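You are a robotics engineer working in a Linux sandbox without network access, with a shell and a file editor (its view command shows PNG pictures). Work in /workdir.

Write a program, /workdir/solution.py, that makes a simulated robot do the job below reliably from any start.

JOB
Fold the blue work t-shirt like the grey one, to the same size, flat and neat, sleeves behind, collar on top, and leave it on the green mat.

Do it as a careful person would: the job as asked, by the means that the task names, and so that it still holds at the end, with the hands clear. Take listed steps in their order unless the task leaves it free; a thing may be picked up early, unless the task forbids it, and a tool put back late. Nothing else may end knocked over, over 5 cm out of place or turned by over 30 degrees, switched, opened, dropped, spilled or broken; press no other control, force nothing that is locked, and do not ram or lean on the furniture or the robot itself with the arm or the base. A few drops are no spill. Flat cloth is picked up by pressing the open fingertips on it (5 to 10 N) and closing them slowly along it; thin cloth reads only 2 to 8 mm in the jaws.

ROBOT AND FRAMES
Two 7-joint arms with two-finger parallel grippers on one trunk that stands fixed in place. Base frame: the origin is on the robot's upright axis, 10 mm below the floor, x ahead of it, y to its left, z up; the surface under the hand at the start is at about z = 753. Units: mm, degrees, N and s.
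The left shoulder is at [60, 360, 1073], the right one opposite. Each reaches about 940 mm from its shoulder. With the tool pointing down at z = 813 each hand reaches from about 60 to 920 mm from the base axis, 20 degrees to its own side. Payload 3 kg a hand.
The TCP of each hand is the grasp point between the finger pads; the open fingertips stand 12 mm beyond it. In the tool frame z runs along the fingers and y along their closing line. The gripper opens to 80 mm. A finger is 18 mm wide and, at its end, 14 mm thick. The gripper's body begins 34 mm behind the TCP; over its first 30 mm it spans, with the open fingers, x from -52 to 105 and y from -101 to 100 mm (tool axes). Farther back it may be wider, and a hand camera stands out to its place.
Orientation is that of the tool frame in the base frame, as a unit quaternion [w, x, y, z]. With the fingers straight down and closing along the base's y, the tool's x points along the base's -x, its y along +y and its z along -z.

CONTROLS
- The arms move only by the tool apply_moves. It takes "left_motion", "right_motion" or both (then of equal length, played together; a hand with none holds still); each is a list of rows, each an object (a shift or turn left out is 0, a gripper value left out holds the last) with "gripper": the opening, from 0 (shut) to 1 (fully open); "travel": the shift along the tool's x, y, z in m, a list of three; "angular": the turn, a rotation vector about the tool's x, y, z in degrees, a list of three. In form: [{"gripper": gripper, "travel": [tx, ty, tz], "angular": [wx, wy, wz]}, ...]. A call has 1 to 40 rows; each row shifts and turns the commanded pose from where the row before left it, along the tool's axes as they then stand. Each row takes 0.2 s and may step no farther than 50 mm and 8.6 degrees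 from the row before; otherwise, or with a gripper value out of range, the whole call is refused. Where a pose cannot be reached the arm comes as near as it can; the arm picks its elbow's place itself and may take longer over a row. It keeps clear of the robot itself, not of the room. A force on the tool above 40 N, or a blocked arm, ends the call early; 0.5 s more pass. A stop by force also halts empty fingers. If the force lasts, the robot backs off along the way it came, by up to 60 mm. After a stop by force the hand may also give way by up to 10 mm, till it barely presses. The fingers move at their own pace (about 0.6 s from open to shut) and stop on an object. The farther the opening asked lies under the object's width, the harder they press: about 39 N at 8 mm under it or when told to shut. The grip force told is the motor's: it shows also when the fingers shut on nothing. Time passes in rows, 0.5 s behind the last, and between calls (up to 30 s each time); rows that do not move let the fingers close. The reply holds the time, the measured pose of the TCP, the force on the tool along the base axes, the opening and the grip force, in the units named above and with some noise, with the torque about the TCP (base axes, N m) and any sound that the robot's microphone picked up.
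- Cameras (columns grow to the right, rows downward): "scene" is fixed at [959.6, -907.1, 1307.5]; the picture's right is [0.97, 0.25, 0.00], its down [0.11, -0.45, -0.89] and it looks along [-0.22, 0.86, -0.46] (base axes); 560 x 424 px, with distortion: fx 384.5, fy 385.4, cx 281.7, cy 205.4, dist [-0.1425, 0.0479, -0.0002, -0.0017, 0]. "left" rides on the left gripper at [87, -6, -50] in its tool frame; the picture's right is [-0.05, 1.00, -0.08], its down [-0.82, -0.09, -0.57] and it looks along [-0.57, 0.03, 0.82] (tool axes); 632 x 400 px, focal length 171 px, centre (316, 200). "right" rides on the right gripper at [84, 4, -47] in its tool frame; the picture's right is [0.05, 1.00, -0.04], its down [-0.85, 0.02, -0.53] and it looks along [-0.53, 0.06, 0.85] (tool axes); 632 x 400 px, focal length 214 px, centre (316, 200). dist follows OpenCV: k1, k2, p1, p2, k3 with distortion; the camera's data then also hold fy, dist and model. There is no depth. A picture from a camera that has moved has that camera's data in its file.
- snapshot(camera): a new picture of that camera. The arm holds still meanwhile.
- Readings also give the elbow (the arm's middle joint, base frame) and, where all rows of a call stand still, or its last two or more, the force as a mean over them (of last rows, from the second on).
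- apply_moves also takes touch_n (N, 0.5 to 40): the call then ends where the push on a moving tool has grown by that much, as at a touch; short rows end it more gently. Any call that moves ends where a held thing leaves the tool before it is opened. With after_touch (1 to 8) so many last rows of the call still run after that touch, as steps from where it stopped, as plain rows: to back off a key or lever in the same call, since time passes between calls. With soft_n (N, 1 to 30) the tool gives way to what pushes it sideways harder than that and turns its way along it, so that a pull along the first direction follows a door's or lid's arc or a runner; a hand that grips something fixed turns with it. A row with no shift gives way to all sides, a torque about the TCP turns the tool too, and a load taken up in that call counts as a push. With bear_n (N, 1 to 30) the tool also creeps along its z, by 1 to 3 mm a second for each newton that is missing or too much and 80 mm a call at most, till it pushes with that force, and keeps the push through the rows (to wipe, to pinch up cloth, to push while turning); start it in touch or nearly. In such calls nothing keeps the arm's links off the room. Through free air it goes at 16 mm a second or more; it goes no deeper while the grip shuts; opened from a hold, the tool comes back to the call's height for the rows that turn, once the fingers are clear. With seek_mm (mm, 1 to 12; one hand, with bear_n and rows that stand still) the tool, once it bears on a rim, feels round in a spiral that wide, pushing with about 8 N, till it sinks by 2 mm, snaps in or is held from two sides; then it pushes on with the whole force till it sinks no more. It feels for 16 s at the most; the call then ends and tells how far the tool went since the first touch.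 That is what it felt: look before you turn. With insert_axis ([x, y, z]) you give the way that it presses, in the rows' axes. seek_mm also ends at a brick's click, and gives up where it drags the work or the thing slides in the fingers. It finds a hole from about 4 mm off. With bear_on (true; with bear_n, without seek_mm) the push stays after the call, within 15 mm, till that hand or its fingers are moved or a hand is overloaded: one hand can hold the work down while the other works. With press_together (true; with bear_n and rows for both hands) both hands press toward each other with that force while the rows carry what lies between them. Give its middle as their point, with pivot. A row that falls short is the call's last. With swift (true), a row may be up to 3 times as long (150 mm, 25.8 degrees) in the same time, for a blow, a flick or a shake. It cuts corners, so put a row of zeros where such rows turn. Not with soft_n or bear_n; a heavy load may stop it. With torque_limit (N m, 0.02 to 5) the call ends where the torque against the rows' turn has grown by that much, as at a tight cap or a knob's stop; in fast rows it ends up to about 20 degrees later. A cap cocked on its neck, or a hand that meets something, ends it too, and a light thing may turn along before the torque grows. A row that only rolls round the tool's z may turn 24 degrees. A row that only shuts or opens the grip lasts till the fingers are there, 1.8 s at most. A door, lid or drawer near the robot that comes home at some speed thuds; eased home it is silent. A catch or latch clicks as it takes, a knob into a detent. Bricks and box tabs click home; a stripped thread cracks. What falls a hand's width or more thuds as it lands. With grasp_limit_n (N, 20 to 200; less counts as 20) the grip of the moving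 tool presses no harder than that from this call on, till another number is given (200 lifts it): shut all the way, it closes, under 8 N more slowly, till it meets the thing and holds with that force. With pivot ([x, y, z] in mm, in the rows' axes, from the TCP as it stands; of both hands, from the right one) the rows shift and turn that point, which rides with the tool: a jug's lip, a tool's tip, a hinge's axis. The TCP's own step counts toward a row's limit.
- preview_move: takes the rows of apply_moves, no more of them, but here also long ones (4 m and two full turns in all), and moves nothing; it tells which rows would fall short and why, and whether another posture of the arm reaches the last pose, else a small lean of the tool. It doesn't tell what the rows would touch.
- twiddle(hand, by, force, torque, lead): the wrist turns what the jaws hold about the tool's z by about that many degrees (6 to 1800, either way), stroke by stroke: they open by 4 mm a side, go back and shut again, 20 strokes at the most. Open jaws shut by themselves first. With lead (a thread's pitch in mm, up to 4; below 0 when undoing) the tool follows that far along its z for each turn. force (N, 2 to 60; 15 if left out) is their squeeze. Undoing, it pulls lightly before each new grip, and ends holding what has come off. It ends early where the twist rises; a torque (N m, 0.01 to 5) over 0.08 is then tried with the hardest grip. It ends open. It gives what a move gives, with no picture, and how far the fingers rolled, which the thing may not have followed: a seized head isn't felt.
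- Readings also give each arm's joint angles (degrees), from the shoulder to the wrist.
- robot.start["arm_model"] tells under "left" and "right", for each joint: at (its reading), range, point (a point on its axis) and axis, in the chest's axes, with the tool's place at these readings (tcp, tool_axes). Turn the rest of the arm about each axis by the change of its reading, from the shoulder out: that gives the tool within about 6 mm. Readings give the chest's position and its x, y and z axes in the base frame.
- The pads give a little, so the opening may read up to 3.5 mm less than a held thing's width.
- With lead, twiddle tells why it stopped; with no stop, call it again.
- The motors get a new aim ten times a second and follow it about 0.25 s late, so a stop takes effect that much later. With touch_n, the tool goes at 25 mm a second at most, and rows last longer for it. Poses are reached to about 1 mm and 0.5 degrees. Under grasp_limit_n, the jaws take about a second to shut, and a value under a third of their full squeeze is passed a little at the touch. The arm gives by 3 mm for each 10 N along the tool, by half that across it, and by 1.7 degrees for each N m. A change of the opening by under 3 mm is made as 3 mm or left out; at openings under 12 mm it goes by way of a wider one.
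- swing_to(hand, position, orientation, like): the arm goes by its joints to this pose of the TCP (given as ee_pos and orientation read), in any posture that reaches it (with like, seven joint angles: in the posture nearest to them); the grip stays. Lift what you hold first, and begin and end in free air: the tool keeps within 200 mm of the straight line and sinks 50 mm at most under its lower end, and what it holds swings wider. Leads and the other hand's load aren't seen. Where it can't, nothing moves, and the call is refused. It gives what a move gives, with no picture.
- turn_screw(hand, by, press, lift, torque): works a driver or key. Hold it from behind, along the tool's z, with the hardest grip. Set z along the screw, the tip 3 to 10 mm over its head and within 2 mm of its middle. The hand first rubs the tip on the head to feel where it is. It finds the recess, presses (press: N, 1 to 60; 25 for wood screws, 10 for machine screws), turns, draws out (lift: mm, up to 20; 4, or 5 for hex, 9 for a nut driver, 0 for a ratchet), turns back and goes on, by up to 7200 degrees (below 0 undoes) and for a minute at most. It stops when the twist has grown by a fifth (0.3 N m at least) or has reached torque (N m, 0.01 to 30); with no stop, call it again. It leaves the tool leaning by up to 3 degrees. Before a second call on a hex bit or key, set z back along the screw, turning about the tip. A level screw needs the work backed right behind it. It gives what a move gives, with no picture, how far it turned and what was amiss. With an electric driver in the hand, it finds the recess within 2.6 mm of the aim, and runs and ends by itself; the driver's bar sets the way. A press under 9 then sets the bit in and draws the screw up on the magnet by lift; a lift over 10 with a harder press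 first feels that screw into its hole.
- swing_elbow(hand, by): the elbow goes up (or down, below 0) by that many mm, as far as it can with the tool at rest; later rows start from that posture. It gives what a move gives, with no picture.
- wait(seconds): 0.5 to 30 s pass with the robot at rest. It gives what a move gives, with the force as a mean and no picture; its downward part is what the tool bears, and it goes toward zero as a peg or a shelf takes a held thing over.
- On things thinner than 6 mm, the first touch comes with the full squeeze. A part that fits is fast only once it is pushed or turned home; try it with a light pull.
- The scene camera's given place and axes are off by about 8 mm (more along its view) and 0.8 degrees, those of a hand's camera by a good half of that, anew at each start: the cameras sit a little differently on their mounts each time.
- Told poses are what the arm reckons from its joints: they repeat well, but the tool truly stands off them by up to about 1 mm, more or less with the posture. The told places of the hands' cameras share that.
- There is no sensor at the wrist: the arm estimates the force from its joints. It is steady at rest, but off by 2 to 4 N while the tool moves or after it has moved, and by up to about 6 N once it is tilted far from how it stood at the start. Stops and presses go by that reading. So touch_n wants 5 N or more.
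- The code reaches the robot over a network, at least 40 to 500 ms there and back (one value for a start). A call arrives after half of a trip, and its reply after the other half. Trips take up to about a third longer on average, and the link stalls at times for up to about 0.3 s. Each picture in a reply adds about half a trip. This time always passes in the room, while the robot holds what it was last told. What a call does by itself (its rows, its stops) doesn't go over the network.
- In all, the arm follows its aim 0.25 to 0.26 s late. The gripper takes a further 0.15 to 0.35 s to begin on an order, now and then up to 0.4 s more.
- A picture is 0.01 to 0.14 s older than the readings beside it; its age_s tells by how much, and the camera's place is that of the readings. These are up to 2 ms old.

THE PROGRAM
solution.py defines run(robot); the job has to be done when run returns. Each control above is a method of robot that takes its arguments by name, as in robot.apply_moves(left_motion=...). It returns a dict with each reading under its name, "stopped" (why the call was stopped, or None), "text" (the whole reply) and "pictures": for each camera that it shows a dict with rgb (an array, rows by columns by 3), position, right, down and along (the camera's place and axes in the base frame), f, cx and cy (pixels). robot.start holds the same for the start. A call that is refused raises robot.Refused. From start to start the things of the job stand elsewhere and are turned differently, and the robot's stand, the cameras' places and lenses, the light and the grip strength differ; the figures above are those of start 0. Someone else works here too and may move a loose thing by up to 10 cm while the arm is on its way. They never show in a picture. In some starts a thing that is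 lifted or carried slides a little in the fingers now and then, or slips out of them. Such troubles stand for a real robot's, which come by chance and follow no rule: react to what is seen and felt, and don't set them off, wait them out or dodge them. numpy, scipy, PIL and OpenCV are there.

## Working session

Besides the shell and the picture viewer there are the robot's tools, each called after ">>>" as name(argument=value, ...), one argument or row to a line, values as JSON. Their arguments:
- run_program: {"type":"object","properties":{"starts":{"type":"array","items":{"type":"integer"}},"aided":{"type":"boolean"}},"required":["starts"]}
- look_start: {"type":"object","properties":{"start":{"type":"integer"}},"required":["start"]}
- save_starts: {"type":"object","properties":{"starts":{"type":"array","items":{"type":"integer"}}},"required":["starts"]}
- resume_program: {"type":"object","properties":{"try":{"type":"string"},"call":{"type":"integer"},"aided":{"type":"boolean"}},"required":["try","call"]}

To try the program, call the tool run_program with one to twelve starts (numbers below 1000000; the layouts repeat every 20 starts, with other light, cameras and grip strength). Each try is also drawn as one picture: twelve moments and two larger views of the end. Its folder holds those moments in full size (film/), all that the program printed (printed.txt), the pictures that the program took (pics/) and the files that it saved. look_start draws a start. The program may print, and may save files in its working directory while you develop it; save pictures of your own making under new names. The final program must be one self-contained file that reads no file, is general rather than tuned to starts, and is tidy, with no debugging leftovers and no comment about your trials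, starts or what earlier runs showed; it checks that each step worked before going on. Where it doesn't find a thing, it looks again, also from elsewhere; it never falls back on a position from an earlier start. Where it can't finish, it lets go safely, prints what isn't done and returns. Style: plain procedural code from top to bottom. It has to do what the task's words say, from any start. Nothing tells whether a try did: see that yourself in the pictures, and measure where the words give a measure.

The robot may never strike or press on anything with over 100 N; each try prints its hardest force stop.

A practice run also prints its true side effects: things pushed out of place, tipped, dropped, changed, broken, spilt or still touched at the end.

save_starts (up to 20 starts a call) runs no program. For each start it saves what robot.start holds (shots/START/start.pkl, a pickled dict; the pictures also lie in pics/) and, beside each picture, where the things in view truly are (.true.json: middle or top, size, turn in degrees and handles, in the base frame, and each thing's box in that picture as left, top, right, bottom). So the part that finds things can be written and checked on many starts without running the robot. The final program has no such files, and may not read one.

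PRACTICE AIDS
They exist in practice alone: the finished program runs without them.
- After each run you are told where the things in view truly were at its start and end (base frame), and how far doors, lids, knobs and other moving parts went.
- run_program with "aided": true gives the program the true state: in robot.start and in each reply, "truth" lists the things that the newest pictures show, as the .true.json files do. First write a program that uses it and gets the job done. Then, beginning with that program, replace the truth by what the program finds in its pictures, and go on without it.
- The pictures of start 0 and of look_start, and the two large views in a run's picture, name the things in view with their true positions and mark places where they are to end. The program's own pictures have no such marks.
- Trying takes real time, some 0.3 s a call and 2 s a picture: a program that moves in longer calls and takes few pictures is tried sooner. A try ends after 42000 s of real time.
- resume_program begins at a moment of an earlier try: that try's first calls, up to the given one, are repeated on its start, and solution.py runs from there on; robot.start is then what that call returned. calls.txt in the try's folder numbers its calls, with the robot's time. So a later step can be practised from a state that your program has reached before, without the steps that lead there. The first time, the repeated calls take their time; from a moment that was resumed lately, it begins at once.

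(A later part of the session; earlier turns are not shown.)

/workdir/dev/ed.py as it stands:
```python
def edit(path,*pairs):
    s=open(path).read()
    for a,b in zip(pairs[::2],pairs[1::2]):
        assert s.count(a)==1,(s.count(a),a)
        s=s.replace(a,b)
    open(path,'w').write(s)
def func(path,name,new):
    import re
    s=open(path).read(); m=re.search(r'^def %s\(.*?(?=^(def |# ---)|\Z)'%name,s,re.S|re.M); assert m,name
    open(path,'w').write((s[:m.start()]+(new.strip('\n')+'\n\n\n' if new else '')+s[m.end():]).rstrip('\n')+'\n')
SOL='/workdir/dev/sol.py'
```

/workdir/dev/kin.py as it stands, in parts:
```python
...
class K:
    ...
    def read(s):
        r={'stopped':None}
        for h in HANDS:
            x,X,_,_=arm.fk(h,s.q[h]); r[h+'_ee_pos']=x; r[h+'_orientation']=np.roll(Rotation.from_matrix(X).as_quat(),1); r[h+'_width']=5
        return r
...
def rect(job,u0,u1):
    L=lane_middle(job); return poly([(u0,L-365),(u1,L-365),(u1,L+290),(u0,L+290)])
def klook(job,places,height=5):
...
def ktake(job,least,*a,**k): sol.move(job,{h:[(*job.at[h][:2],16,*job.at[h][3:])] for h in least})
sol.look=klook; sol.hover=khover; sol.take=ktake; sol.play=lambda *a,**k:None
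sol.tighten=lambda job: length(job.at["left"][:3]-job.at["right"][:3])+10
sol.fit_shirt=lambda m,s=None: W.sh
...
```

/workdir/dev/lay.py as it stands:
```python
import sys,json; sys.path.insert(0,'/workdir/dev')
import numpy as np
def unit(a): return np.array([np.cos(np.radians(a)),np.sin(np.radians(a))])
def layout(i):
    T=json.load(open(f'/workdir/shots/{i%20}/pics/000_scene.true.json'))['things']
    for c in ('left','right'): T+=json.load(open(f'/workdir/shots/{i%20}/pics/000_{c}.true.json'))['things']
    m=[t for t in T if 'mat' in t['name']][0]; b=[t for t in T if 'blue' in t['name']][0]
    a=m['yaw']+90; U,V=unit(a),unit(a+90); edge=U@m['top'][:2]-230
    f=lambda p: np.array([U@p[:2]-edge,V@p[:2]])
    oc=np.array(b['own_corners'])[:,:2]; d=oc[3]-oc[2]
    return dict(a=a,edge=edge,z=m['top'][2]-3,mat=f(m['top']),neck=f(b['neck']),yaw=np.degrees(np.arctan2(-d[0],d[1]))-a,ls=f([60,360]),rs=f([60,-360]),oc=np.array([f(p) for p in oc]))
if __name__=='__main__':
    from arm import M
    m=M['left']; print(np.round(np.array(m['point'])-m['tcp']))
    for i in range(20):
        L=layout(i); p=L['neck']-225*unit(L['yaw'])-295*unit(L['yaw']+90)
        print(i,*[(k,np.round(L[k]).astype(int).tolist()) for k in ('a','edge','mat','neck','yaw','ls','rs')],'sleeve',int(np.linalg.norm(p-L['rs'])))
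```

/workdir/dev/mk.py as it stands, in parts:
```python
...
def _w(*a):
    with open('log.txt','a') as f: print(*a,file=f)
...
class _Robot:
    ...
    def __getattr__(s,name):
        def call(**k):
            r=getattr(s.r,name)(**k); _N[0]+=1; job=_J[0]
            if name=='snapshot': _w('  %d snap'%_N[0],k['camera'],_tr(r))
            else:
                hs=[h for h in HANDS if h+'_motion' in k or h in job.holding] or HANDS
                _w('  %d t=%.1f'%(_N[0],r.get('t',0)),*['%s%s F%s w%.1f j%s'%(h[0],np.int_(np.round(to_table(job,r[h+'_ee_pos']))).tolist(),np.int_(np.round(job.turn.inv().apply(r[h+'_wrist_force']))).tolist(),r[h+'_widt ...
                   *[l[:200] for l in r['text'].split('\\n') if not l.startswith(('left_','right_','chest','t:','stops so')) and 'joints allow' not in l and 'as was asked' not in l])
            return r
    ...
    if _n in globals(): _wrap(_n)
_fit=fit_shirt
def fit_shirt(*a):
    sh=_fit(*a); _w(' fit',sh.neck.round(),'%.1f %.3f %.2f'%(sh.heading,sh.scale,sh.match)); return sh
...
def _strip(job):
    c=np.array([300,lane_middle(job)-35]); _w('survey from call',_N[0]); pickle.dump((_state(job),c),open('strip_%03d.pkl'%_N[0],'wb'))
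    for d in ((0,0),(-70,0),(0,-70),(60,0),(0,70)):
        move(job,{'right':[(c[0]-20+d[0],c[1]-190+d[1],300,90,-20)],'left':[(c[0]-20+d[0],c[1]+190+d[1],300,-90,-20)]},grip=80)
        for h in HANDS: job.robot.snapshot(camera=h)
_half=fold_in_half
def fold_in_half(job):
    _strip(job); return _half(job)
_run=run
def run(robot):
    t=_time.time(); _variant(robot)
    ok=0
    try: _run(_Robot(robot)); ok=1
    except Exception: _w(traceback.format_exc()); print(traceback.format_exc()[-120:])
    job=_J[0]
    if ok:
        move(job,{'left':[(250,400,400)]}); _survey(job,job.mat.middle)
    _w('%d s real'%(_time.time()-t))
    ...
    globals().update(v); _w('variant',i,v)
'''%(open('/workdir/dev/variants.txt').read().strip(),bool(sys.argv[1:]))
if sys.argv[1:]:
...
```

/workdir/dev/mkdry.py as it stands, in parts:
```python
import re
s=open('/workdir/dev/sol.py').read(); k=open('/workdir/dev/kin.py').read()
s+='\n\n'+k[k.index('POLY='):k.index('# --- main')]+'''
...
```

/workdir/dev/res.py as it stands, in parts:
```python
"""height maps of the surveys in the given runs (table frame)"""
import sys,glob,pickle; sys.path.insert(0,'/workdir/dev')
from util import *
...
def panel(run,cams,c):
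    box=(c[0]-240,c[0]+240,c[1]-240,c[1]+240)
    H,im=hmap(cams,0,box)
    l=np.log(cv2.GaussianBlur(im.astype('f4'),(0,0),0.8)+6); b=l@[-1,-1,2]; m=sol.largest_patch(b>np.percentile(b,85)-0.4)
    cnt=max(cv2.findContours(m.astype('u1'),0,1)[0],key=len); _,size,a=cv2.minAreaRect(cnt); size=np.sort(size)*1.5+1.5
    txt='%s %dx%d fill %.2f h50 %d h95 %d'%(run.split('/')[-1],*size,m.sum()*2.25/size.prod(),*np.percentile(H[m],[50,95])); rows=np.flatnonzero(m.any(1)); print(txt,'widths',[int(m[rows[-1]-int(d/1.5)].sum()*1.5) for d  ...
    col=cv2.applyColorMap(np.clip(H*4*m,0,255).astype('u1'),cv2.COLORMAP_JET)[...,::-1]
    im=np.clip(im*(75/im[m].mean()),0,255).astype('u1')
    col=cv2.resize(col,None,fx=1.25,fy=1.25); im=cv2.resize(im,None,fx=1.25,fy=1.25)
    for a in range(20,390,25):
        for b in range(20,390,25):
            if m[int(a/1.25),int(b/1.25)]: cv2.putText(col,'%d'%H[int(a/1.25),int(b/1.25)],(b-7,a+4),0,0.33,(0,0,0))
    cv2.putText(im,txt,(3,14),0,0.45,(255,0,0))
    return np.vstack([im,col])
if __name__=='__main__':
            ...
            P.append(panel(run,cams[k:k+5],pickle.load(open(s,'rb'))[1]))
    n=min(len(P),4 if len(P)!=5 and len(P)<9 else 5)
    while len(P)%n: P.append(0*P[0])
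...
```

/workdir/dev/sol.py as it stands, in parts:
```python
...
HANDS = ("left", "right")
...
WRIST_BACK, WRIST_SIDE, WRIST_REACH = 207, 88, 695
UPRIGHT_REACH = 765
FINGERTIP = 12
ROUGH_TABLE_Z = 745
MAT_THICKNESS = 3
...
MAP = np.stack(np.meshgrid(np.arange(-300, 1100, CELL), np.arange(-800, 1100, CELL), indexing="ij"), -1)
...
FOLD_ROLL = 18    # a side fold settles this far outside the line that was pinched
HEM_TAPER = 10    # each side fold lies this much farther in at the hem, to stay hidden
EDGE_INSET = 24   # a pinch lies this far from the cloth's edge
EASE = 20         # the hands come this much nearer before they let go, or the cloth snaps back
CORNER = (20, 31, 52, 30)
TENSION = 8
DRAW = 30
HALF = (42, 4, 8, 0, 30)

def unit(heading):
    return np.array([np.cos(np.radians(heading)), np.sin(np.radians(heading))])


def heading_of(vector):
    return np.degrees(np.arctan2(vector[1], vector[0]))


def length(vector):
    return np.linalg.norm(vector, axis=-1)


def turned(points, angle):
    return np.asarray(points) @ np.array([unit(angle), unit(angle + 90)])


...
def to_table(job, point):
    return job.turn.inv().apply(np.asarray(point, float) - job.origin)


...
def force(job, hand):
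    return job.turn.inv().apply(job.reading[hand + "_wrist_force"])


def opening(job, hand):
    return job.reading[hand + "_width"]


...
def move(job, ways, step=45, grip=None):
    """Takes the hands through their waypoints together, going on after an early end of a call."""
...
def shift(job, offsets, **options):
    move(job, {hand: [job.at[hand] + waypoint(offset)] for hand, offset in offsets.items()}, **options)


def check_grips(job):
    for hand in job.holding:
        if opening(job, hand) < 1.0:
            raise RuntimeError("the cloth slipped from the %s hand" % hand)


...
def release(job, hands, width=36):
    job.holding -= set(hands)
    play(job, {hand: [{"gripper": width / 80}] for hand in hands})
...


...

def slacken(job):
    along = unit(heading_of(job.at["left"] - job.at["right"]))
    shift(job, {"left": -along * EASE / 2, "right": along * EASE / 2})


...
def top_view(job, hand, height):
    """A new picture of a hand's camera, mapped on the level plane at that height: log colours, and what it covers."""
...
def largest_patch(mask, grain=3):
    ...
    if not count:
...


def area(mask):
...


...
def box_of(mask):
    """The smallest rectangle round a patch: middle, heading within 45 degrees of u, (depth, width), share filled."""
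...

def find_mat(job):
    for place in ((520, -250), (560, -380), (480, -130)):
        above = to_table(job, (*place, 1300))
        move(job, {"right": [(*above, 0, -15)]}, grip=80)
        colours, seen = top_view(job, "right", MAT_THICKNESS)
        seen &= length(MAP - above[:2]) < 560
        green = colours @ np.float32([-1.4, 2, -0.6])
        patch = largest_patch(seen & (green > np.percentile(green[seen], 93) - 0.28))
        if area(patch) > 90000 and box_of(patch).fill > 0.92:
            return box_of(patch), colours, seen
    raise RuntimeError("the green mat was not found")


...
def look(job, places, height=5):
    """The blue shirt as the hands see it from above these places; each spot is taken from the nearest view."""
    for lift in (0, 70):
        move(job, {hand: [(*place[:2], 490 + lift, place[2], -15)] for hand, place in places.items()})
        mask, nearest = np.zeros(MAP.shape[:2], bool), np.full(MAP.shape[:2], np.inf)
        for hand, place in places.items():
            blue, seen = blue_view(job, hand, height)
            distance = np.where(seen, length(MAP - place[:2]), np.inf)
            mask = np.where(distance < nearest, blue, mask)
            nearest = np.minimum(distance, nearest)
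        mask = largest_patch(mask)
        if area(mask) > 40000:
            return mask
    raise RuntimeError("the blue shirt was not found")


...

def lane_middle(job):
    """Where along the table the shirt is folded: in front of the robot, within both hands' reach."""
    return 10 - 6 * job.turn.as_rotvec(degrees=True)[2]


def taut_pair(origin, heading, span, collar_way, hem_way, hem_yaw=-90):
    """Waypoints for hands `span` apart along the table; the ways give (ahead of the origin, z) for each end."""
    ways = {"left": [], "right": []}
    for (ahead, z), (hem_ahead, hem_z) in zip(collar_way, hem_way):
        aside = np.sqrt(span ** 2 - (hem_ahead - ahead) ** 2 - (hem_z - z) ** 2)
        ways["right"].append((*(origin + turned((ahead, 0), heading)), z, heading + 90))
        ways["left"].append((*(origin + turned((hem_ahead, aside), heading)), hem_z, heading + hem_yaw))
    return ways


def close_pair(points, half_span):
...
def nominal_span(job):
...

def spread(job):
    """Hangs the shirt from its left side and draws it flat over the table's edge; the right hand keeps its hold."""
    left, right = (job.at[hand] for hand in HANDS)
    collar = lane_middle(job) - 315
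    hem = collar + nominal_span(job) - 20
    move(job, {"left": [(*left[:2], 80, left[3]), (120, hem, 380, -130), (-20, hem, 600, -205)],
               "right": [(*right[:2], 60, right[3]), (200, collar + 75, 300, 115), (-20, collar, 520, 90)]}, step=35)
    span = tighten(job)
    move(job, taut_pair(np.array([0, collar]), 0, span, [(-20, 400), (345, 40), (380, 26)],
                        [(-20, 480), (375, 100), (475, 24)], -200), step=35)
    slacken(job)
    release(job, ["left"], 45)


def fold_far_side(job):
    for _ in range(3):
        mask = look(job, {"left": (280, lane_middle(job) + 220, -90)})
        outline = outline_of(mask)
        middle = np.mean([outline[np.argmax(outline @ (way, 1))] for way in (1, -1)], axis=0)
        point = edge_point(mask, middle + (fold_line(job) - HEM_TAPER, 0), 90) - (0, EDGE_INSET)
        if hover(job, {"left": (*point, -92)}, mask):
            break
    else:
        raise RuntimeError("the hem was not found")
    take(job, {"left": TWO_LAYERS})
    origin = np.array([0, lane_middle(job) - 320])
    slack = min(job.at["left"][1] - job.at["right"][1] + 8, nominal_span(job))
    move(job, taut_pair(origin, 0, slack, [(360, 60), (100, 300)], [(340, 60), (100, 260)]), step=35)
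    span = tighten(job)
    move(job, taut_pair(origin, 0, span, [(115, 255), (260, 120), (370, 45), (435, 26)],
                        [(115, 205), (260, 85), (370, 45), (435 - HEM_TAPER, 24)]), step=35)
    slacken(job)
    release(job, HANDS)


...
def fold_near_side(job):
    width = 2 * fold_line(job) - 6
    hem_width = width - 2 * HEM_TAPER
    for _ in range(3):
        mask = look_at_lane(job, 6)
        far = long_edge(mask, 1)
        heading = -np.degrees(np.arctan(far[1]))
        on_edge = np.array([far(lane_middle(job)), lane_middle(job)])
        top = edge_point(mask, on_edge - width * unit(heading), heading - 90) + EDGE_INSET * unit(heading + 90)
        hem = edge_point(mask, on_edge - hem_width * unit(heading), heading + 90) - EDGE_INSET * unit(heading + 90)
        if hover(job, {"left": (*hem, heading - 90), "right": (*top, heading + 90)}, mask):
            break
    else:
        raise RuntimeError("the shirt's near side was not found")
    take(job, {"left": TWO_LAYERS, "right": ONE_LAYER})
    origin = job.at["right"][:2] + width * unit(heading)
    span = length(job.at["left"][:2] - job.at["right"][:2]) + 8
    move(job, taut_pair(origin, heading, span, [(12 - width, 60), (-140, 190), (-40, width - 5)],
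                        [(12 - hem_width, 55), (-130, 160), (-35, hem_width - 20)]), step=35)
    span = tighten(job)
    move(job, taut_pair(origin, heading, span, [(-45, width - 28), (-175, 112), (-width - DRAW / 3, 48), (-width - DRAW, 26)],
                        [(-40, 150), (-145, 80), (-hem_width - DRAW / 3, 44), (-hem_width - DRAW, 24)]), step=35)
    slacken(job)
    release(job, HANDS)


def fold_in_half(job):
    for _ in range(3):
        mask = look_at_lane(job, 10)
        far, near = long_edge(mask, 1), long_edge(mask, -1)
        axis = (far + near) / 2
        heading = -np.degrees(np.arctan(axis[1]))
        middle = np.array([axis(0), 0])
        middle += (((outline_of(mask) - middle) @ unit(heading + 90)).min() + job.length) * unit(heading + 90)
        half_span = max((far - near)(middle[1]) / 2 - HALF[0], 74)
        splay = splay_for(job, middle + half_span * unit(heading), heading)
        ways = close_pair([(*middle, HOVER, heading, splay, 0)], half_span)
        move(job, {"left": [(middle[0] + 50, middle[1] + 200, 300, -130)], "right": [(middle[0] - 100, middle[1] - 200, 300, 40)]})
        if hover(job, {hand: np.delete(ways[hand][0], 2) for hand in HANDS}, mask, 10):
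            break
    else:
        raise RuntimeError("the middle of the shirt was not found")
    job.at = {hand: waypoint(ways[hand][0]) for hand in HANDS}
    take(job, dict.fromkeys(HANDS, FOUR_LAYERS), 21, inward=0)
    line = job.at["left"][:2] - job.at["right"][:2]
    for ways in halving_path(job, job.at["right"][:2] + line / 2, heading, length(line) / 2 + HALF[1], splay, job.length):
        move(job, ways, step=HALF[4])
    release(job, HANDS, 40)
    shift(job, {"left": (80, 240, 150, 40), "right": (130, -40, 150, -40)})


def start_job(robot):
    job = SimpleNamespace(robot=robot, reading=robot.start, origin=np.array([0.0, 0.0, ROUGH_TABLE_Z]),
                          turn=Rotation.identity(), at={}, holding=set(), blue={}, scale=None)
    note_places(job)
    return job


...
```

View /workdir/pics/t.png

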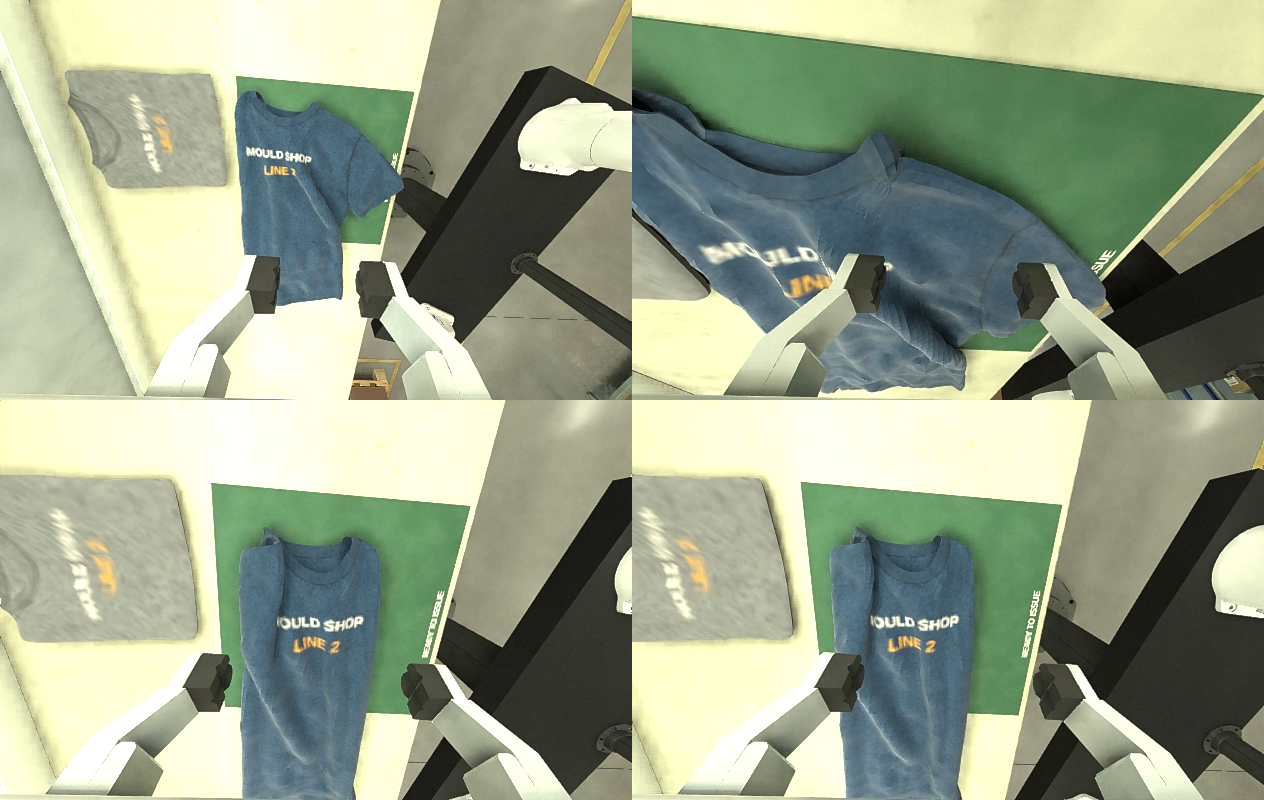

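```bash
cd /workdir/dev; cat > /tmp/e.py <<'EOF'
from ed import *
edit(SOL,'HALF = (42, 4, 8, 0, 30)','HALF = (45, 9, 12, 3, 35)','TENSION = 8','TENSION = 6','HEM_TAPER = 10 ','HEM_TAPER = 3  ',
'UPRIGHT_REACH = 765\n','UPRIGHT_REACH = 765\nEASY_POSTURE = [0, 10, 0, 95, 0, 75]\n')
func(SOL,'tighten','''
def tension(job):
    line = job.at["left"][:3] - job.at["right"][:3]
    return (force(job, "right") - force(job, "left")) @ line / length(line) / 2


def part_hands(job, distance):
    along = unit(heading_of(job.at["left"] - job.at["right"]))
    shift(job, {"left": along * distance / 2, "right": -along * distance / 2})


def tighten(job):
    """Parts the hands until the slack cloth between them is taut; returns their distance."""
    wanted = tension(job) + TENSION
    for most in (40, 24, 16, 10):
        if tension(job) < wanted - 0.8:
            part_hands(job, min(most, (wanted - tension(job)) * max(most / 6, 4)))
    return length(job.at["left"][:3] - job.at["right"][:3])
''')
func(SOL,'slacken','')
s=open(SOL).read().replace('slacken(job)','part_hands(job, -EASE)'); open(SOL,'w').write(s)
func(SOL,'taut_pair','''
def taut_pair(origin, heading, span, collar_way, hem_way, hem_yaw=-90):
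    """Waypoints for hands `span` apart on both sides of the origin; the ways give (ahead of it, z) for each end."""
    ways = {"left": [], "right": []}
    for (ahead, z), (hem_ahead, hem_z) in zip(collar_way, hem_way):
        aside = np.sqrt(span ** 2 - (hem_ahead - ahead) ** 2 - (hem_z - z) ** 2) / 2
        ways["right"].append((*(origin + turned((ahead, -aside), heading)), z, heading + 90))
        ways["left"].append((*(origin + turned((hem_ahead, aside), heading)), hem_z, heading + hem_yaw))
    return ways
''')
func(SOL,'lane_middle','''
def lane_middle(job):
    """Where along the table the shirt's middle lies while it is folded: before the robot, beside the mat."""
    return max(10 - 6 * job.turn.as_rotvec(degrees=True)[2], job.mat.middle[1] + job.mat.size[1] / 2 + 30)
''')
edit(SOL,'''    collar = lane_middle(job) - 315
    hem = collar + nominal_span(job) - 20
''','''    collar, hem = lane_middle(job) + np.array([-0.5, 0.5]) * (nominal_span(job) - 20)
''','taut_pair(np.array([0, collar]), 0, span','taut_pair((0, lane_middle(job)), 0, span',
'origin = np.array([0, lane_middle(job) - 320])','origin = (0, lane_middle(job))',
'origin = job.at["right"][:2] + width * unit(heading)','origin = (job.at["left"][:2] + job.at["right"][:2] + (width + hem_width) * unit(heading)) / 2',
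'HALF[0], 74)','HALF[0], 78)',
'''        mask, nearest = np.zeros''','''        for hand in places:
            unwind(job, hand)
        mask, nearest = np.zeros''',
'def check_grips(job):','''def unwind(job, hand):
    """Swings a raised, empty arm back into an easy posture if its shoulder has wound round."""
    joints = job.reading[hand + "_joint angles"]
    if max(abs(joints[0]), abs(joints[2])) > 85:
        try:
            job.reading = job.robot.swing_to(hand=hand, position=list(job.reading[hand + "_ee_pos"]),
                                             orientation=list(job.reading[hand + "_orientation"]),
                                             like=EASY_POSTURE + [joints[6]])
        except job.robot.Refused:
            print("the %s arm stays in its posture" % hand)


def check_grips(job):''')
edit('/workdir/dev/mk.py',"w%.1f j%s","w%.1f/%.0f j%s","r[h+'_width'],','","r[h+'_width'],r[h+'_finger_force'],','","_w('  %d t=%.1f'%(_N[0],r.get('t',0)),","_w('  %d t=%.1f'%(_N[0],r.get('t',0))+(' SWING' if name=='swing_to' else ''),")
edit('/workdir/dev/kin.py',"(u0,L-365),(u1,L-365),(u1,L+290),(u0,L+290)","(u0,L-345),(u1,L-345),(u1,L+315),(u0,L+315)","[:3])+10","[:3])+70")
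EOF
PYTHONPATH=. python3 /tmp/e.py; for i in 0 1 2 3; do python3 kin.py $(seq $((i*5)) $((i*5+4))) > /tmp/k$i & done; wait; cat /tmp/k?; nproc
```

```text
0 drag l [  40 -333]; drag r [  40 -393]
1 drag r [ 120 -260]; spread:645<<module>:60 [e6 g449 l0]
2 drag r [ 100 -335]; spread:645<<module>:60 [e1 g449 l0]
3 drag r [ 120 -535]; spread:645<<module>:60 [e0 g440 l0]
4 drag r [ 100 -245]; spread:645<<module>:60 [e4 g449 l0]; shift:191<fold_in_half:724 [e0 g175 l0]
5 drag l [  40 -361]
6 drag r [  80 -418]; spread:645<<module>:60 [e0 g446 l0]
7 drag r [ 100 -327]; spread:645<<module>:60 [e1 g449 l0]
8 drag r [ 120 -258]; shift:191<fold_in_half:724 [e0 g173 l0]
9 drag r [ 100 -433]; spread:645<<module>:60 [e0 g449 l0]
10 drag l [  40 -290]; drag r [  60 -370]
11 drag r [ 120 -263]; spread:645<<module>:60 [e6 g449 l0]
12 drag r [ 140 -279]; spread:645<<module>:60 [e3 g449 l0]
13 drag r [ 100 -432]; spread:645<<module>:60 [e0 g449 l0]; fold_in_half:722<<module>:63 [e0 g45 l0]
14 drag r [ 100 -262]
15 drag r [ 120 -390]
16 drag r [  80 -474]
17 drag l [  40 -358]
18 drag r [ 100 -362]; spread:645<<module>:60 [e1 g449 l0]
19 drag r [ 140 -242]; spread:645<<module>:60 [e12 g449 l0]; fold_in_half:722<<module>:63 [e9 g39 l0]
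2
```

```bash
cd /workdir/dev; cat > /tmp/e.py <<'EOF'
from ed import *
func(SOL,'find_mat','''
def find_mat(job, size=None):
    """The green mat's rectangle and the view it was found in; once its size is known it may be partly covered."""
    for place in ((520, -250), (560, -380), (480, -130)):
        above = to_table(job, (*place, 1300))
        move(job, {"right": [(*above, 0, -15)]}, grip=80)
        colours, seen = top_view(job, "right", MAT_THICKNESS)
        seen &= length(MAP - above[:2]) < 560
        green = colours @ np.float32([-1.4, 2, -0.6])
        patch = largest_patch(seen & (green > np.percentile(green[seen], 93) - 0.28))
        if area(patch) > 60000:
            box = box_of(patch)
            if box.fill > 0.92 if size is None else abs(box.size - size).max() < 15:
                return box, colours, seen
    raise RuntimeError("the green mat was not found")
''')
edit(SOL,'def start_job(robot):','''def faults_of_result(job):
    """Measures the folded shirt from above and names what is not as asked."""
    move(job, {"left": [(250, lane_middle(job) + 350, 400)]})
    mask = look(job, {"right": (*(job.mat.middle + (60, 0)), 0)}, 18)
    box = box_of(mask)
    print("folded shirt: %.0f x %.0f mm, grey one: %.0f x %.0f mm" % (*box.size[::-1], job.width, job.length))
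    checks = {"is not wholly on the mat": (abs(MAP[mask] - job.mat.middle) < job.mat.size / 2 + 4).all(),
              "has not the grey one's size": (abs(box.size / (job.length, job.width) - 1) < 0.1).all(),
              "is not a neat rectangle": box.fill > 0.8}
    return [fault for fault, passed in checks.items() if not passed]


def let_go(job):
    """Lays what the hands still hold on the table and lifts them clear."""
    job.holding.clear()
    shut = [hand for hand in HANDS if opening(job, hand) < 20]
    if shut:
        u, _, z = np.min([job.at[hand][:3] for hand in shut], axis=0)
        try:
            shift(job, dict.fromkeys(shut, (max(min(z, 350) - u, 0), 0, 45 - z)), step=30)
        finally:
            release(job, shut, 50)
    shift(job, {hand: (0, 0, max(200 - job.at[hand][2], 0)) for hand in HANDS})


def start_job(robot):''',
'''def fold_in_half(job):
''','''def fold_in_half(job):
    job.mat = find_mat(job, job.mat.size)[0]
''',
'''    fold_in_half(job)
''','''    fold_in_half(job)
    print(faults_of_result(job))
''')
edit('/workdir/dev/mk.py',"    _strip(job); return _half(job)","    return _half(job)","move(job,{'left':[(250,400,400)]}); ","")
open('/workdir/dev/variants.txt','w').write('{}')
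EOF
PYTHONPATH=. python3 /tmp/e.py; python3 mk.py; cat t_wrap.py | head -30; python3 -m pyflakes sol.py; grep -c "out of reach" ../runs/028*/log.txt | tr '\n' ' '
```

```text
import kin,sol,sys,os
from kin import *
src=open('/workdir/solution.py').read(); os.chdir('/tmp')
exec(src[src.index('# ======== dev wrapper'):],sol.__dict__)
kin.K.snapshot=lambda s,camera: {}
for i in (0,4,19):
    L=layout(i); k=K()
    job=SimpleNamespace(robot=k,reading=k.read(),origin=np.r_[L['edge']*unit(L['a']),L['z']],turn=Rotation.from_euler('z',L['a'],degrees=True),at={},holding=set(),width=284,length=356,scale=None,mat=SimpleNamespace(middle=L['mat'],heading=0,size=np.array([430,440.])))
    note_places(job); kin.out=out=[]
    W.sh=SimpleNamespace(neck=L['neck'],heading=L['yaw'],scale=1,match=1); W.mask=lambda: mask_of(W.sh)
    sol.take_left_side(job); sol.spread(job)
    W.mask=lambda: rect(job,15,490); sol.fold_far_side(job)
    W.mask=lambda: rect(job,70,445); sol.fold_near_side(job)
    W.mask=lambda: rect(job,175,438); sol.fold_in_half(job)
    print(i,'; '.join(out))
../runs/028_start0/log.txt:0 ../runs/028_start1/log.txt:0 ../runs/028_start13/log.txt:6 ../runs/028_start19/log.txt:1 ../runs/028_start2/log.txt:6 ../runs/028_start3/log.txt:6 ../runs/028_start4/log.txt:6 ../runs/028_start5/log.txt:0 ../runs/028_start6/log.txt:6 
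python3.13: No module named pyflakes
```

```bash
cd /workdir/dev; cat > /tmp/e.py <<'EOF'
from ed import *
edit('/workdir/dev/mk.py',"_fit=fit_shirt\n","""_look=look
def look(job,*a):
    m=_look(job,*a); c=np.flatnonzero(m.any(0))
    _w(' look v',*MAP[0,c[[0,-1]],1],*['%d+%d'%(MAP[m[:,j],j,0].min(),m[:,j].sum()*2) for j in np.linspace(c[0]+35,c[-1]-20,5).astype(int)]); return m
_fit=fit_shirt
""")
edit('/workdir/dev/kin.py',"sol.look=klook;","sol.find_mat=lambda job,s:(job.mat,); sol.look=klook;")
EOF
PYTHONPATH=. python3 /tmp/e.py; python3 mk.py; python3 t_wrap.py
```

```text
0 drag l [  40 -333]; drag r [  40 -393]
4 drag r [ 100 -245]; spread:648<g:30 [e4 g449 l0]; shift:191<fold_in_half:728 [e0 g175 l0]
19 drag r [ 140 -242]; spread:648<g:30 [e12 g449 l0]; fold_in_half:726<g:30 [e9 g39 l0]
```

>>> run_program(
  starts=[20,21,22,23,24,25,26,27,28,29,30,31],
  aided=true,
)

```text
start 20: the program ran to its end; ended at 179 s after 101 calls; force stops 0; side effects: none; picture: runs/032_start20/film.png
truly, at the start (base frame, mm): green mat top [629.0, -207.0, 753.0], turned -80.0 degrees; blue work t-shirt middle [614.0, 451.0, 753.0], its own corners (two of the hem, then the upper outer ends) [[423.0, 731.0, 752.0], [751.0, 367.0, 758.0], [799.0, 99.0, 751.0], [674.0, 812.0, 751.0]], the middle of its top edge [866.0, 478.0, 752.0], 75% lying open
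truly, at the end (base frame, mm): green mat top [629.0, -207.0, 753.0], turned -80.0 degrees; blue work t-shirt middle [621.0, -207.0, 765.0], its own corners (two of the hem, then the upper outer ends) [[734.0, -114.0, 770.0], [781.0, -267.0, 765.0], [692.0, -145.0, 766.0], [709.0, -178.0, 769.0]], the middle of its top edge [799.0, -203.0, 755.0], 30% lying open
folded shirt: 314 x 360 mm, grey one: 286 x 360 mm
[]
top 41

start 21: the program ran to its end; ended at 184 s after 102 calls; force stops 0; side effects: none; picture: runs/032_start21/film.png
truly, at the start (base frame, mm): green mat top [501.0, -274.0, 750.0], turned -96.0 degrees; blue work t-shirt middle [604.0, 376.0, 751.0], its own corners (two of the hem, then the upper outer ends) [[496.0, 698.0, 749.0], [713.0, 258.0, 755.0], [686.0, -14.0, 748.0], [760.0, 707.0, 748.0]], the middle of its top edge [853.0, 333.0, 749.0], 75% lying open; folded grey t-shirt middle [918.0, -435.0, 757.0], turned -99.0 degrees
truly, at the end (base frame, mm): green mat top [501.0, -274.0, 750.0], turned -96.0 degrees; blue work t-shirt middle [492.0, -261.0, 765.0], its own corners (two of the hem, then the upper outer ends) [[591.0, -244.0, 767.0], [589.0, -321.0, 761.0], [600.0, -261.0, 763.0], [603.0, -246.0, 762.0]], the middle of its top edge [671.0, -279.0, 752.0], 31% lying open
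folded shirt: 338 x 370 mm, grey one: 291 x 369 mm
["has not the grey one's size"]
top 41

start 22: the program ran to its end; ended at 180 s after 97 calls; force stops 0; side effects: none; picture: runs/032_start22/film.png
truly, at the start (base frame, mm): green mat top [519.0, -269.0, 739.0], turned -87.0 degrees; blue work t-shirt middle [609.0, 381.0, 739.0], its own corners (two of the hem, then the upper outer ends) [[483.0, 696.0, 738.0], [725.0, 269.0, 744.0], [713.0, -2.0, 737.0], [745.0, 720.0, 737.0]], the middle of its top edge [861.0, 353.0, 737.0], 74% lying open
truly, at the end (base frame, mm): green mat top [519.0, -269.0, 739.0], turned -87.0 degrees; blue work t-shirt middle [498.0, -262.0, 753.0], its own corners (two of the hem, then the upper outer ends) [[633.0, -131.0, 761.0], [646.0, -305.0, 762.0], [556.0, -268.0, 751.0], [569.0, -263.0, 747.0]], the middle of its top edge [665.0, -266.0, 741.0], 27% lying open
folded shirt: 296 x 340 mm, grey one: 282 x 350 mm
[]
top 47

start 23: the program ran to its end; ended at 170 s after 102 calls; force stops 0; side effects: none; picture: runs/032_start23/film.png
truly, at the start (base frame, mm): green mat top [622.0, -221.0, 750.0], turned -77.0 degrees; blue work t-shirt middle [518.0, 462.0, 750.0], its own corners (two of the hem, then the upper outer ends) [[316.0, 734.0, 749.0], [658.0, 383.0, 755.0], [717.0, 117.0, 748.0], [564.0, 824.0, 748.0]], the middle of its top edge [768.0, 498.0, 748.0], 75% lying open
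truly, at the end (base frame, mm): green mat top [622.0, -221.0, 750.0], turned -77.0 degrees; blue work t-shirt middle [612.0, -215.0, 763.0], its own corners (two of the hem, then the upper outer ends) [[735.0, -130.0, 760.0], [768.0, -259.0, 758.0], [718.0, -242.0, 761.0], [698.0, -157.0, 757.0]], the middle of its top edge [779.0, -175.0, 751.0], 29% lying open
folded shirt: 308 x 354 mm, grey one: 284 x 351 mm
[]
top 42

start 24: the program ran to its end; ended at 219 s after 101 calls; force stops 0; side effects: none; picture: runs/032_start24/film.png
truly, at the start (base frame, mm): green mat top [475.0, -225.0, 752.0], turned -90.0 degrees; blue work t-shirt middle [582.0, 461.0, 752.0], its own corners (two of the hem, then the upper outer ends) [[385.0, 737.0, 751.0], [721.0, 380.0, 757.0], [775.0, 112.0, 750.0], [634.0, 823.0, 750.0]], the middle of its top edge [833.0, 493.0, 750.0], 75% lying open
truly, at the end (base frame, mm): green mat top [475.0, -225.0, 752.0], turned -90.0 degrees; blue work t-shirt middle [482.0, -242.0, 765.0], its own corners (two of the hem, then the upper outer ends) [[585.0, -168.0, 759.0], [572.0, -341.0, 753.0], [631.0, -342.0, 762.0], [568.0, -245.0, 758.0]], the middle of its top edge [654.0, -218.0, 754.0], 34% lying open
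folded shirt: 378 x 372 mm, grey one: 288 x 364 mm
["has not the grey one's size"]
top 46

start 25: the program ran to its end; ended at 210 s after 114 calls; force stops 0; side effects: none; picture: runs/032_start25/film.png
truly, at the start (base frame, mm): green mat top [595.0, -70.0, 741.0], turned -75.0 degrees; blue work t-shirt middle [506.0, 561.0, 742.0], its own corners (two of the hem, then the upper outer ends) [[301.0, 831.0, 740.0], [647.0, 484.0, 746.0], [708.0, 218.0, 739.0], [548.0, 924.0, 739.0]], the middle of its top edge [756.0, 600.0, 740.0], 75% lying open
truly, at the end (base frame, mm): green mat top [595.0, -70.0, 741.0], turned -75.0 degrees; blue work t-shirt middle [586.0, -72.0, 755.0], its own corners (two of the hem, then the upper outer ends) [[679.0, 90.0, 749.0], [742.0, -116.0, 751.0], [644.0, -39.0, 759.0], [665.0, -30.0, 750.0]], the middle of its top edge [755.0, -39.0, 743.0], 30% lying open
folded shirt: 326 x 361 mm, grey one: 290 x 364 mm
["has not the grey one's size"]
top 45

start 26: the program ran to its end; ended at 186 s after 107 calls; force stops 0; side effects: none; picture: runs/032_start26/film.png
truly, at the start (base frame, mm): green mat top [561.0, -234.0, 738.0], turned -81.0 degrees; blue work t-shirt middle [549.0, 433.0, 739.0], its own corners (two of the hem, then the upper outer ends) [[337.0, 699.0, 738.0], [692.0, 360.0, 743.0], [760.0, 96.0, 737.0], [582.0, 798.0, 737.0]], the middle of its top edge [798.0, 479.0, 737.0], 75% lying open
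truly, at the end (base frame, mm): green mat top [561.0, -234.0, 738.0], turned -81.0 degrees; blue work t-shirt middle [544.0, -242.0, 753.0], its own corners (two of the hem, then the upper outer ends) [[651.0, -106.0, 754.0], [686.0, -270.0, 746.0], [649.0, -235.0, 748.0], [621.0, -235.0, 749.0]], the middle of its top edge [704.0, -208.0, 740.0], 29% lying open
folded shirt: 309 x 360 mm, grey one: 287 x 359 mm
[]
top 46

start 27: the program ran to its end; ended at 188 s after 102 calls; force stops 0; side effects: none; picture: runs/032_start27/film.png
truly, at the start (base frame, mm): green mat top [512.0, -275.0, 751.0], turned -84.0 degrees; blue work t-shirt middle [564.0, 397.0, 751.0], its own corners (two of the hem, then the upper outer ends) [[423.0, 706.0, 750.0], [685.0, 291.0, 756.0], [687.0, 19.0, 749.0], [684.0, 743.0, 749.0]], the middle of its top edge [817.0, 381.0, 750.0], 75% lying open
truly, at the end (base frame, mm): green mat top [512.0, -275.0, 751.0], turned -84.0 degrees; blue work t-shirt middle [507.0, -280.0, 763.0], its own corners (two of the hem, then the upper outer ends) [[622.0, -192.0, 760.0], [647.0, -353.0, 759.0], [606.0, -237.0, 762.0], [606.0, -279.0, 757.0]], the middle of its top edge [683.0, -258.0, 753.0], 30% lying open
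folded shirt: 318 x 371 mm, grey one: 288 x 360 mm
["has not the grey one's size"]
top 41

start 28: the program ran to its end; ended at 248 s after 121 calls; force stops 0; side effects: none; picture: runs/032_start28/film.png
truly, at the start (base frame, mm): green mat top [475.0, -190.0, 740.0], turned -89.0 degrees; blue work t-shirt middle [503.0, 440.0, 740.0], its own corners (two of the hem, then the upper outer ends) [[350.0, 742.0, 739.0], [628.0, 339.0, 745.0], [641.0, 66.0, 738.0], [609.0, 789.0, 738.0]], the middle of its top edge [756.0, 433.0, 738.0], 75% lying open; folded grey t-shirt middle [920.0, -270.0, 746.0], turned -92.0 degrees
truly, at the end (base frame, mm): green mat top [475.0, -190.0, 740.0], turned -89.0 degrees; blue work t-shirt middle [476.0, -183.0, 754.0], its own corners (two of the hem, then the upper outer ends) [[620.0, -77.0, 741.0], [591.0, -261.0, 749.0], [572.0, -180.0, 751.0], [622.0, -79.0, 754.0]], the middle of its top edge [645.0, -197.0, 741.0], 33% lying open
folded shirt: 362 x 363 mm, grey one: 286 x 358 mm
["has not the grey one's size"]
top 56

start 29: the program ran to its end; ended at 172 s after 101 calls; force stops 0; side effects: none; picture: runs/032_start29/film.png
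truly, at the start (base frame, mm): green mat top [569.0, -286.0, 749.0], turned -83.0 degrees; blue work t-shirt middle [550.0, 388.0, 749.0], its own corners (two of the hem, then the upper outer ends) [[386.0, 685.0, 748.0], [679.0, 292.0, 754.0], [701.0, 20.0, 747.0], [644.0, 741.0, 747.0]], the middle of its top edge [803.0, 391.0, 748.0], 75% lying open
truly, at the end (base frame, mm): green mat top [569.0, -286.0, 749.0], turned -83.0 degrees; blue work t-shirt middle [545.0, -283.0, 762.0], its own corners (two of the hem, then the upper outer ends) [[685.0, -151.0, 758.0], [711.0, -346.0, 757.0], [613.0, -299.0, 754.0], [618.0, -247.0, 758.0]], the middle of its top edge [717.0, -288.0, 751.0], 29% lying open
folded shirt: 318 x 360 mm, grey one: 290 x 360 mm
[]
top 41

start 30: the program ran to its end; ended at 183 s after 91 calls; force stops 0; side effects: wt shirt is still touched; picture: runs/032_start30/film.png
truly, at the start (base frame, mm): green mat top [618.0, -238.0, 735.0], turned -87.0 degrees; blue work t-shirt middle [674.0, 413.0, 735.0], its own corners (two of the hem, then the upper outer ends) [[489.0, 697.0, 734.0], [810.0, 326.0, 740.0], [852.0, 57.0, 733.0], [742.0, 772.0, 733.0]], the middle of its top edge [927.0, 435.0, 733.0], 75% lying open
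truly, at the end (base frame, mm): green mat top [618.0, -238.0, 735.0], turned -87.0 degrees; blue work t-shirt middle [659.0, -8.0, 741.0], its own corners (two of the hem, then the upper outer ends) [[708.0, 315.0, 733.0], [579.0, 324.0, 733.0], [739.0, -173.0, 744.0], [615.0, -182.0, 742.0]], the middle of its top edge [677.0, -291.0, 736.0], 49% lying open
, line 187, in move
    raise RuntimeError("an arm cannot follow its path")
RuntimeError: an arm cannot follow its path

start 31: the program ran to its end; ended at 176 s after 98 calls; force stops 0; side effects: none; picture: runs/032_start31/film.png
truly, at the start (base frame, mm): green mat top [485.0, -396.0, 737.0], turned -96.0 degrees; blue work t-shirt middle [606.0, 297.0, 738.0], its own corners (two of the hem, then the upper outer ends) [[503.0, 620.0, 736.0], [714.0, 177.0, 742.0], [684.0, -94.0, 735.0], [767.0, 625.0, 735.0]], the middle of its top edge [856.0, 251.0, 736.0], 75% lying open
truly, at the end (base frame, mm): green mat top [485.0, -396.0, 737.0], turned -96.0 degrees; blue work t-shirt middle [471.0, -363.0, 750.0], its own corners (two of the hem, then the upper outer ends) [[591.0, -318.0, 742.0], [586.0, -482.0, 741.0], [548.0, -375.0, 759.0], [593.0, -349.0, 740.0]], the middle of its top edge [645.0, -407.0, 739.0], 30% lying open
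folded shirt: 320 x 368 mm, grey one: 289 x 368 mm
["has not the grey one's size"]
top 45
```

```bash
cd /workdir; cat > /tmp/e.py <<'EOF'
from ed import *
edit('/workdir/dev/res.py',"    return np.vstack([im,col])","    return np.vstack([im,col]) if os.environ.get('H') else cv2.resize(im,(340,340),interpolation=cv2.INTER_AREA)","import sys,glob,pickle;","import os,sys,glob,pickle;","n=min(len(P),4 if len(P)!=5 and len(P)<9 else 5)","n=min(len(P),4)")
EOF
PYTHONPATH=dev python3 /tmp/e.py; python3 dev/res.py runs/032*; for r in runs/032*; do echo $r $(grep "look v" $r/log.txt | tail -4 | head -3 | sed 's/look v//; s/\.0//g' | tr '\n' '|') $(grep -c SWING $r/log.txt) $(grep -c "out of reach" $r/log.txt); done
```

```text
032_start20 310x373 fill 0.85 h50 20 h95 34 widths [235, 273, 294, 306] u 47 422 v 154 -154
032_start21 331x375 fill 0.83 h50 28 h95 46 widths [270, 279, 300, 324] u 34 411 v 177 -153
032_start22 288x351 fill 0.89 h50 28 h95 42 widths [267, 270, 285, 280] u 41 390 v 148 -138
032_start23 306x352 fill 0.87 h50 30 h95 42 widths [268, 271, 288, 304] u 53 404 v 154 -150
032_start24 362x379 fill 0.78 h50 26 h95 38 widths [253, 280, 324, 355] u 48 427 v 150 -211
032_start25 312x367 fill 0.86 h50 36 h95 48 widths [201, 279, 297, 309] u 34 403 v 154 -156
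032_start26 295x364 fill 0.87 h50 34 h95 52 widths [270, 268, 286, 291] u 39 403 v 144 -150
032_start27 306x378 fill 0.85 h50 26 h95 40 widths [235, 265, 288, 306] u 40 418 v 156 -151
032_start28 354x378 fill 0.78 h50 26 h95 50 widths [186, 313, 319, 348] u 38 410 v 204 -174
032_start29 303x350 fill 0.88 h50 40 h95 50 widths [274, 271, 289, 301] u 43 394 v 165 -136
032_start31 323x377 fill 0.81 h50 26 h95 40 widths [253, 265, 297, 307] u 38 417 v 199 -120
runs/032_start20 -146 264 40+398 42+410 46+416 46+432 50+446| -404 274 106+360 -10+474 100+354 106+348 112+344| -412 262 176+262 168+270 166+258 164+246 166+232| 0 0
runs/032_start21 -48 382 34+400 38+414 40+426 40+448 38+458| -300 384 116+326 -26+470 102+352 112+348 116+346| -294 374 130+284 136+282 142+276 148+260 162+244| 0 0
runs/032_start22 -108 314 48+386 50+396 50+408 48+436 46+446| -382 308 100+354 -6+460 104+344 106+342 106+344| -370 324 148+274 150+272 160+256 160+252 162+240| 0 0
runs/032_start23 -162 258 42+398 46+412 48+422 48+444 50+444| -412 258 118+334 -8+464 112+344 120+342 136+318| -422 246 162+274 166+268 164+258 158+260 156+244| 0 0
runs/032_start24 -86 378 40+394 48+402 44+424 44+448 44+438| -318 370 114+340 6+448 108+350 110+352 118+352| -304 386 156+268 156+272 162+268 172+258 176+254| 1 0
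runs/032_start25 -94 358 -8+414 52+406 58+418 54+434 60+436| -314 366 106+350 -24+484 104+352 112+354 122+346| -312 366 152+276 152+282 162+270 166+260 170+252| 1 0
runs/032_start26 -136 302 46+396 54+400 52+412 46+438 48+434| -406 278 144+308 -10+470 116+358 120+362 128+352| -386 304 144+278 158+278 180+260 192+248 204+248| 0 0
runs/032_start27 -118 310 48+400 56+406 54+424 52+444 56+442| -370 308 118+346 6+454 118+338 122+342 132+340| -366 314 174+262 172+262 168+258 172+256 174+256| 1 0
runs/032_start28 -56 372 38+400 46+406 48+422 46+442 48+452| -318 358 108+344 -16+466 102+354 108+356 118+352| -306 378 146+274 150+272 158+260 170+248 176+234| 1 0
runs/032_start29 -110 298 48+400 52+408 54+418 56+436 58+434| -388 304 100+358 -6+464 104+340 110+340 114+342| -386 310 156+268 154+276 160+254 158+262 150+274| 0 0
runs/032_start30 -394 294 18+216 -14+376 -22+448 4+440 52+162| -98 342 58+374 64+384 62+398 52+428 52+418| -366 326 122+340 12+444 108+334 110+340 110+350| 0 6
runs/032_start31 -38 374 46+394 50+406 50+418 52+440 50+442| -310 372 148+314 -4+470 110+350 118+346 122+346| -312 364 168+268 168+264 168+248 170+244 170+238| 0 0
```

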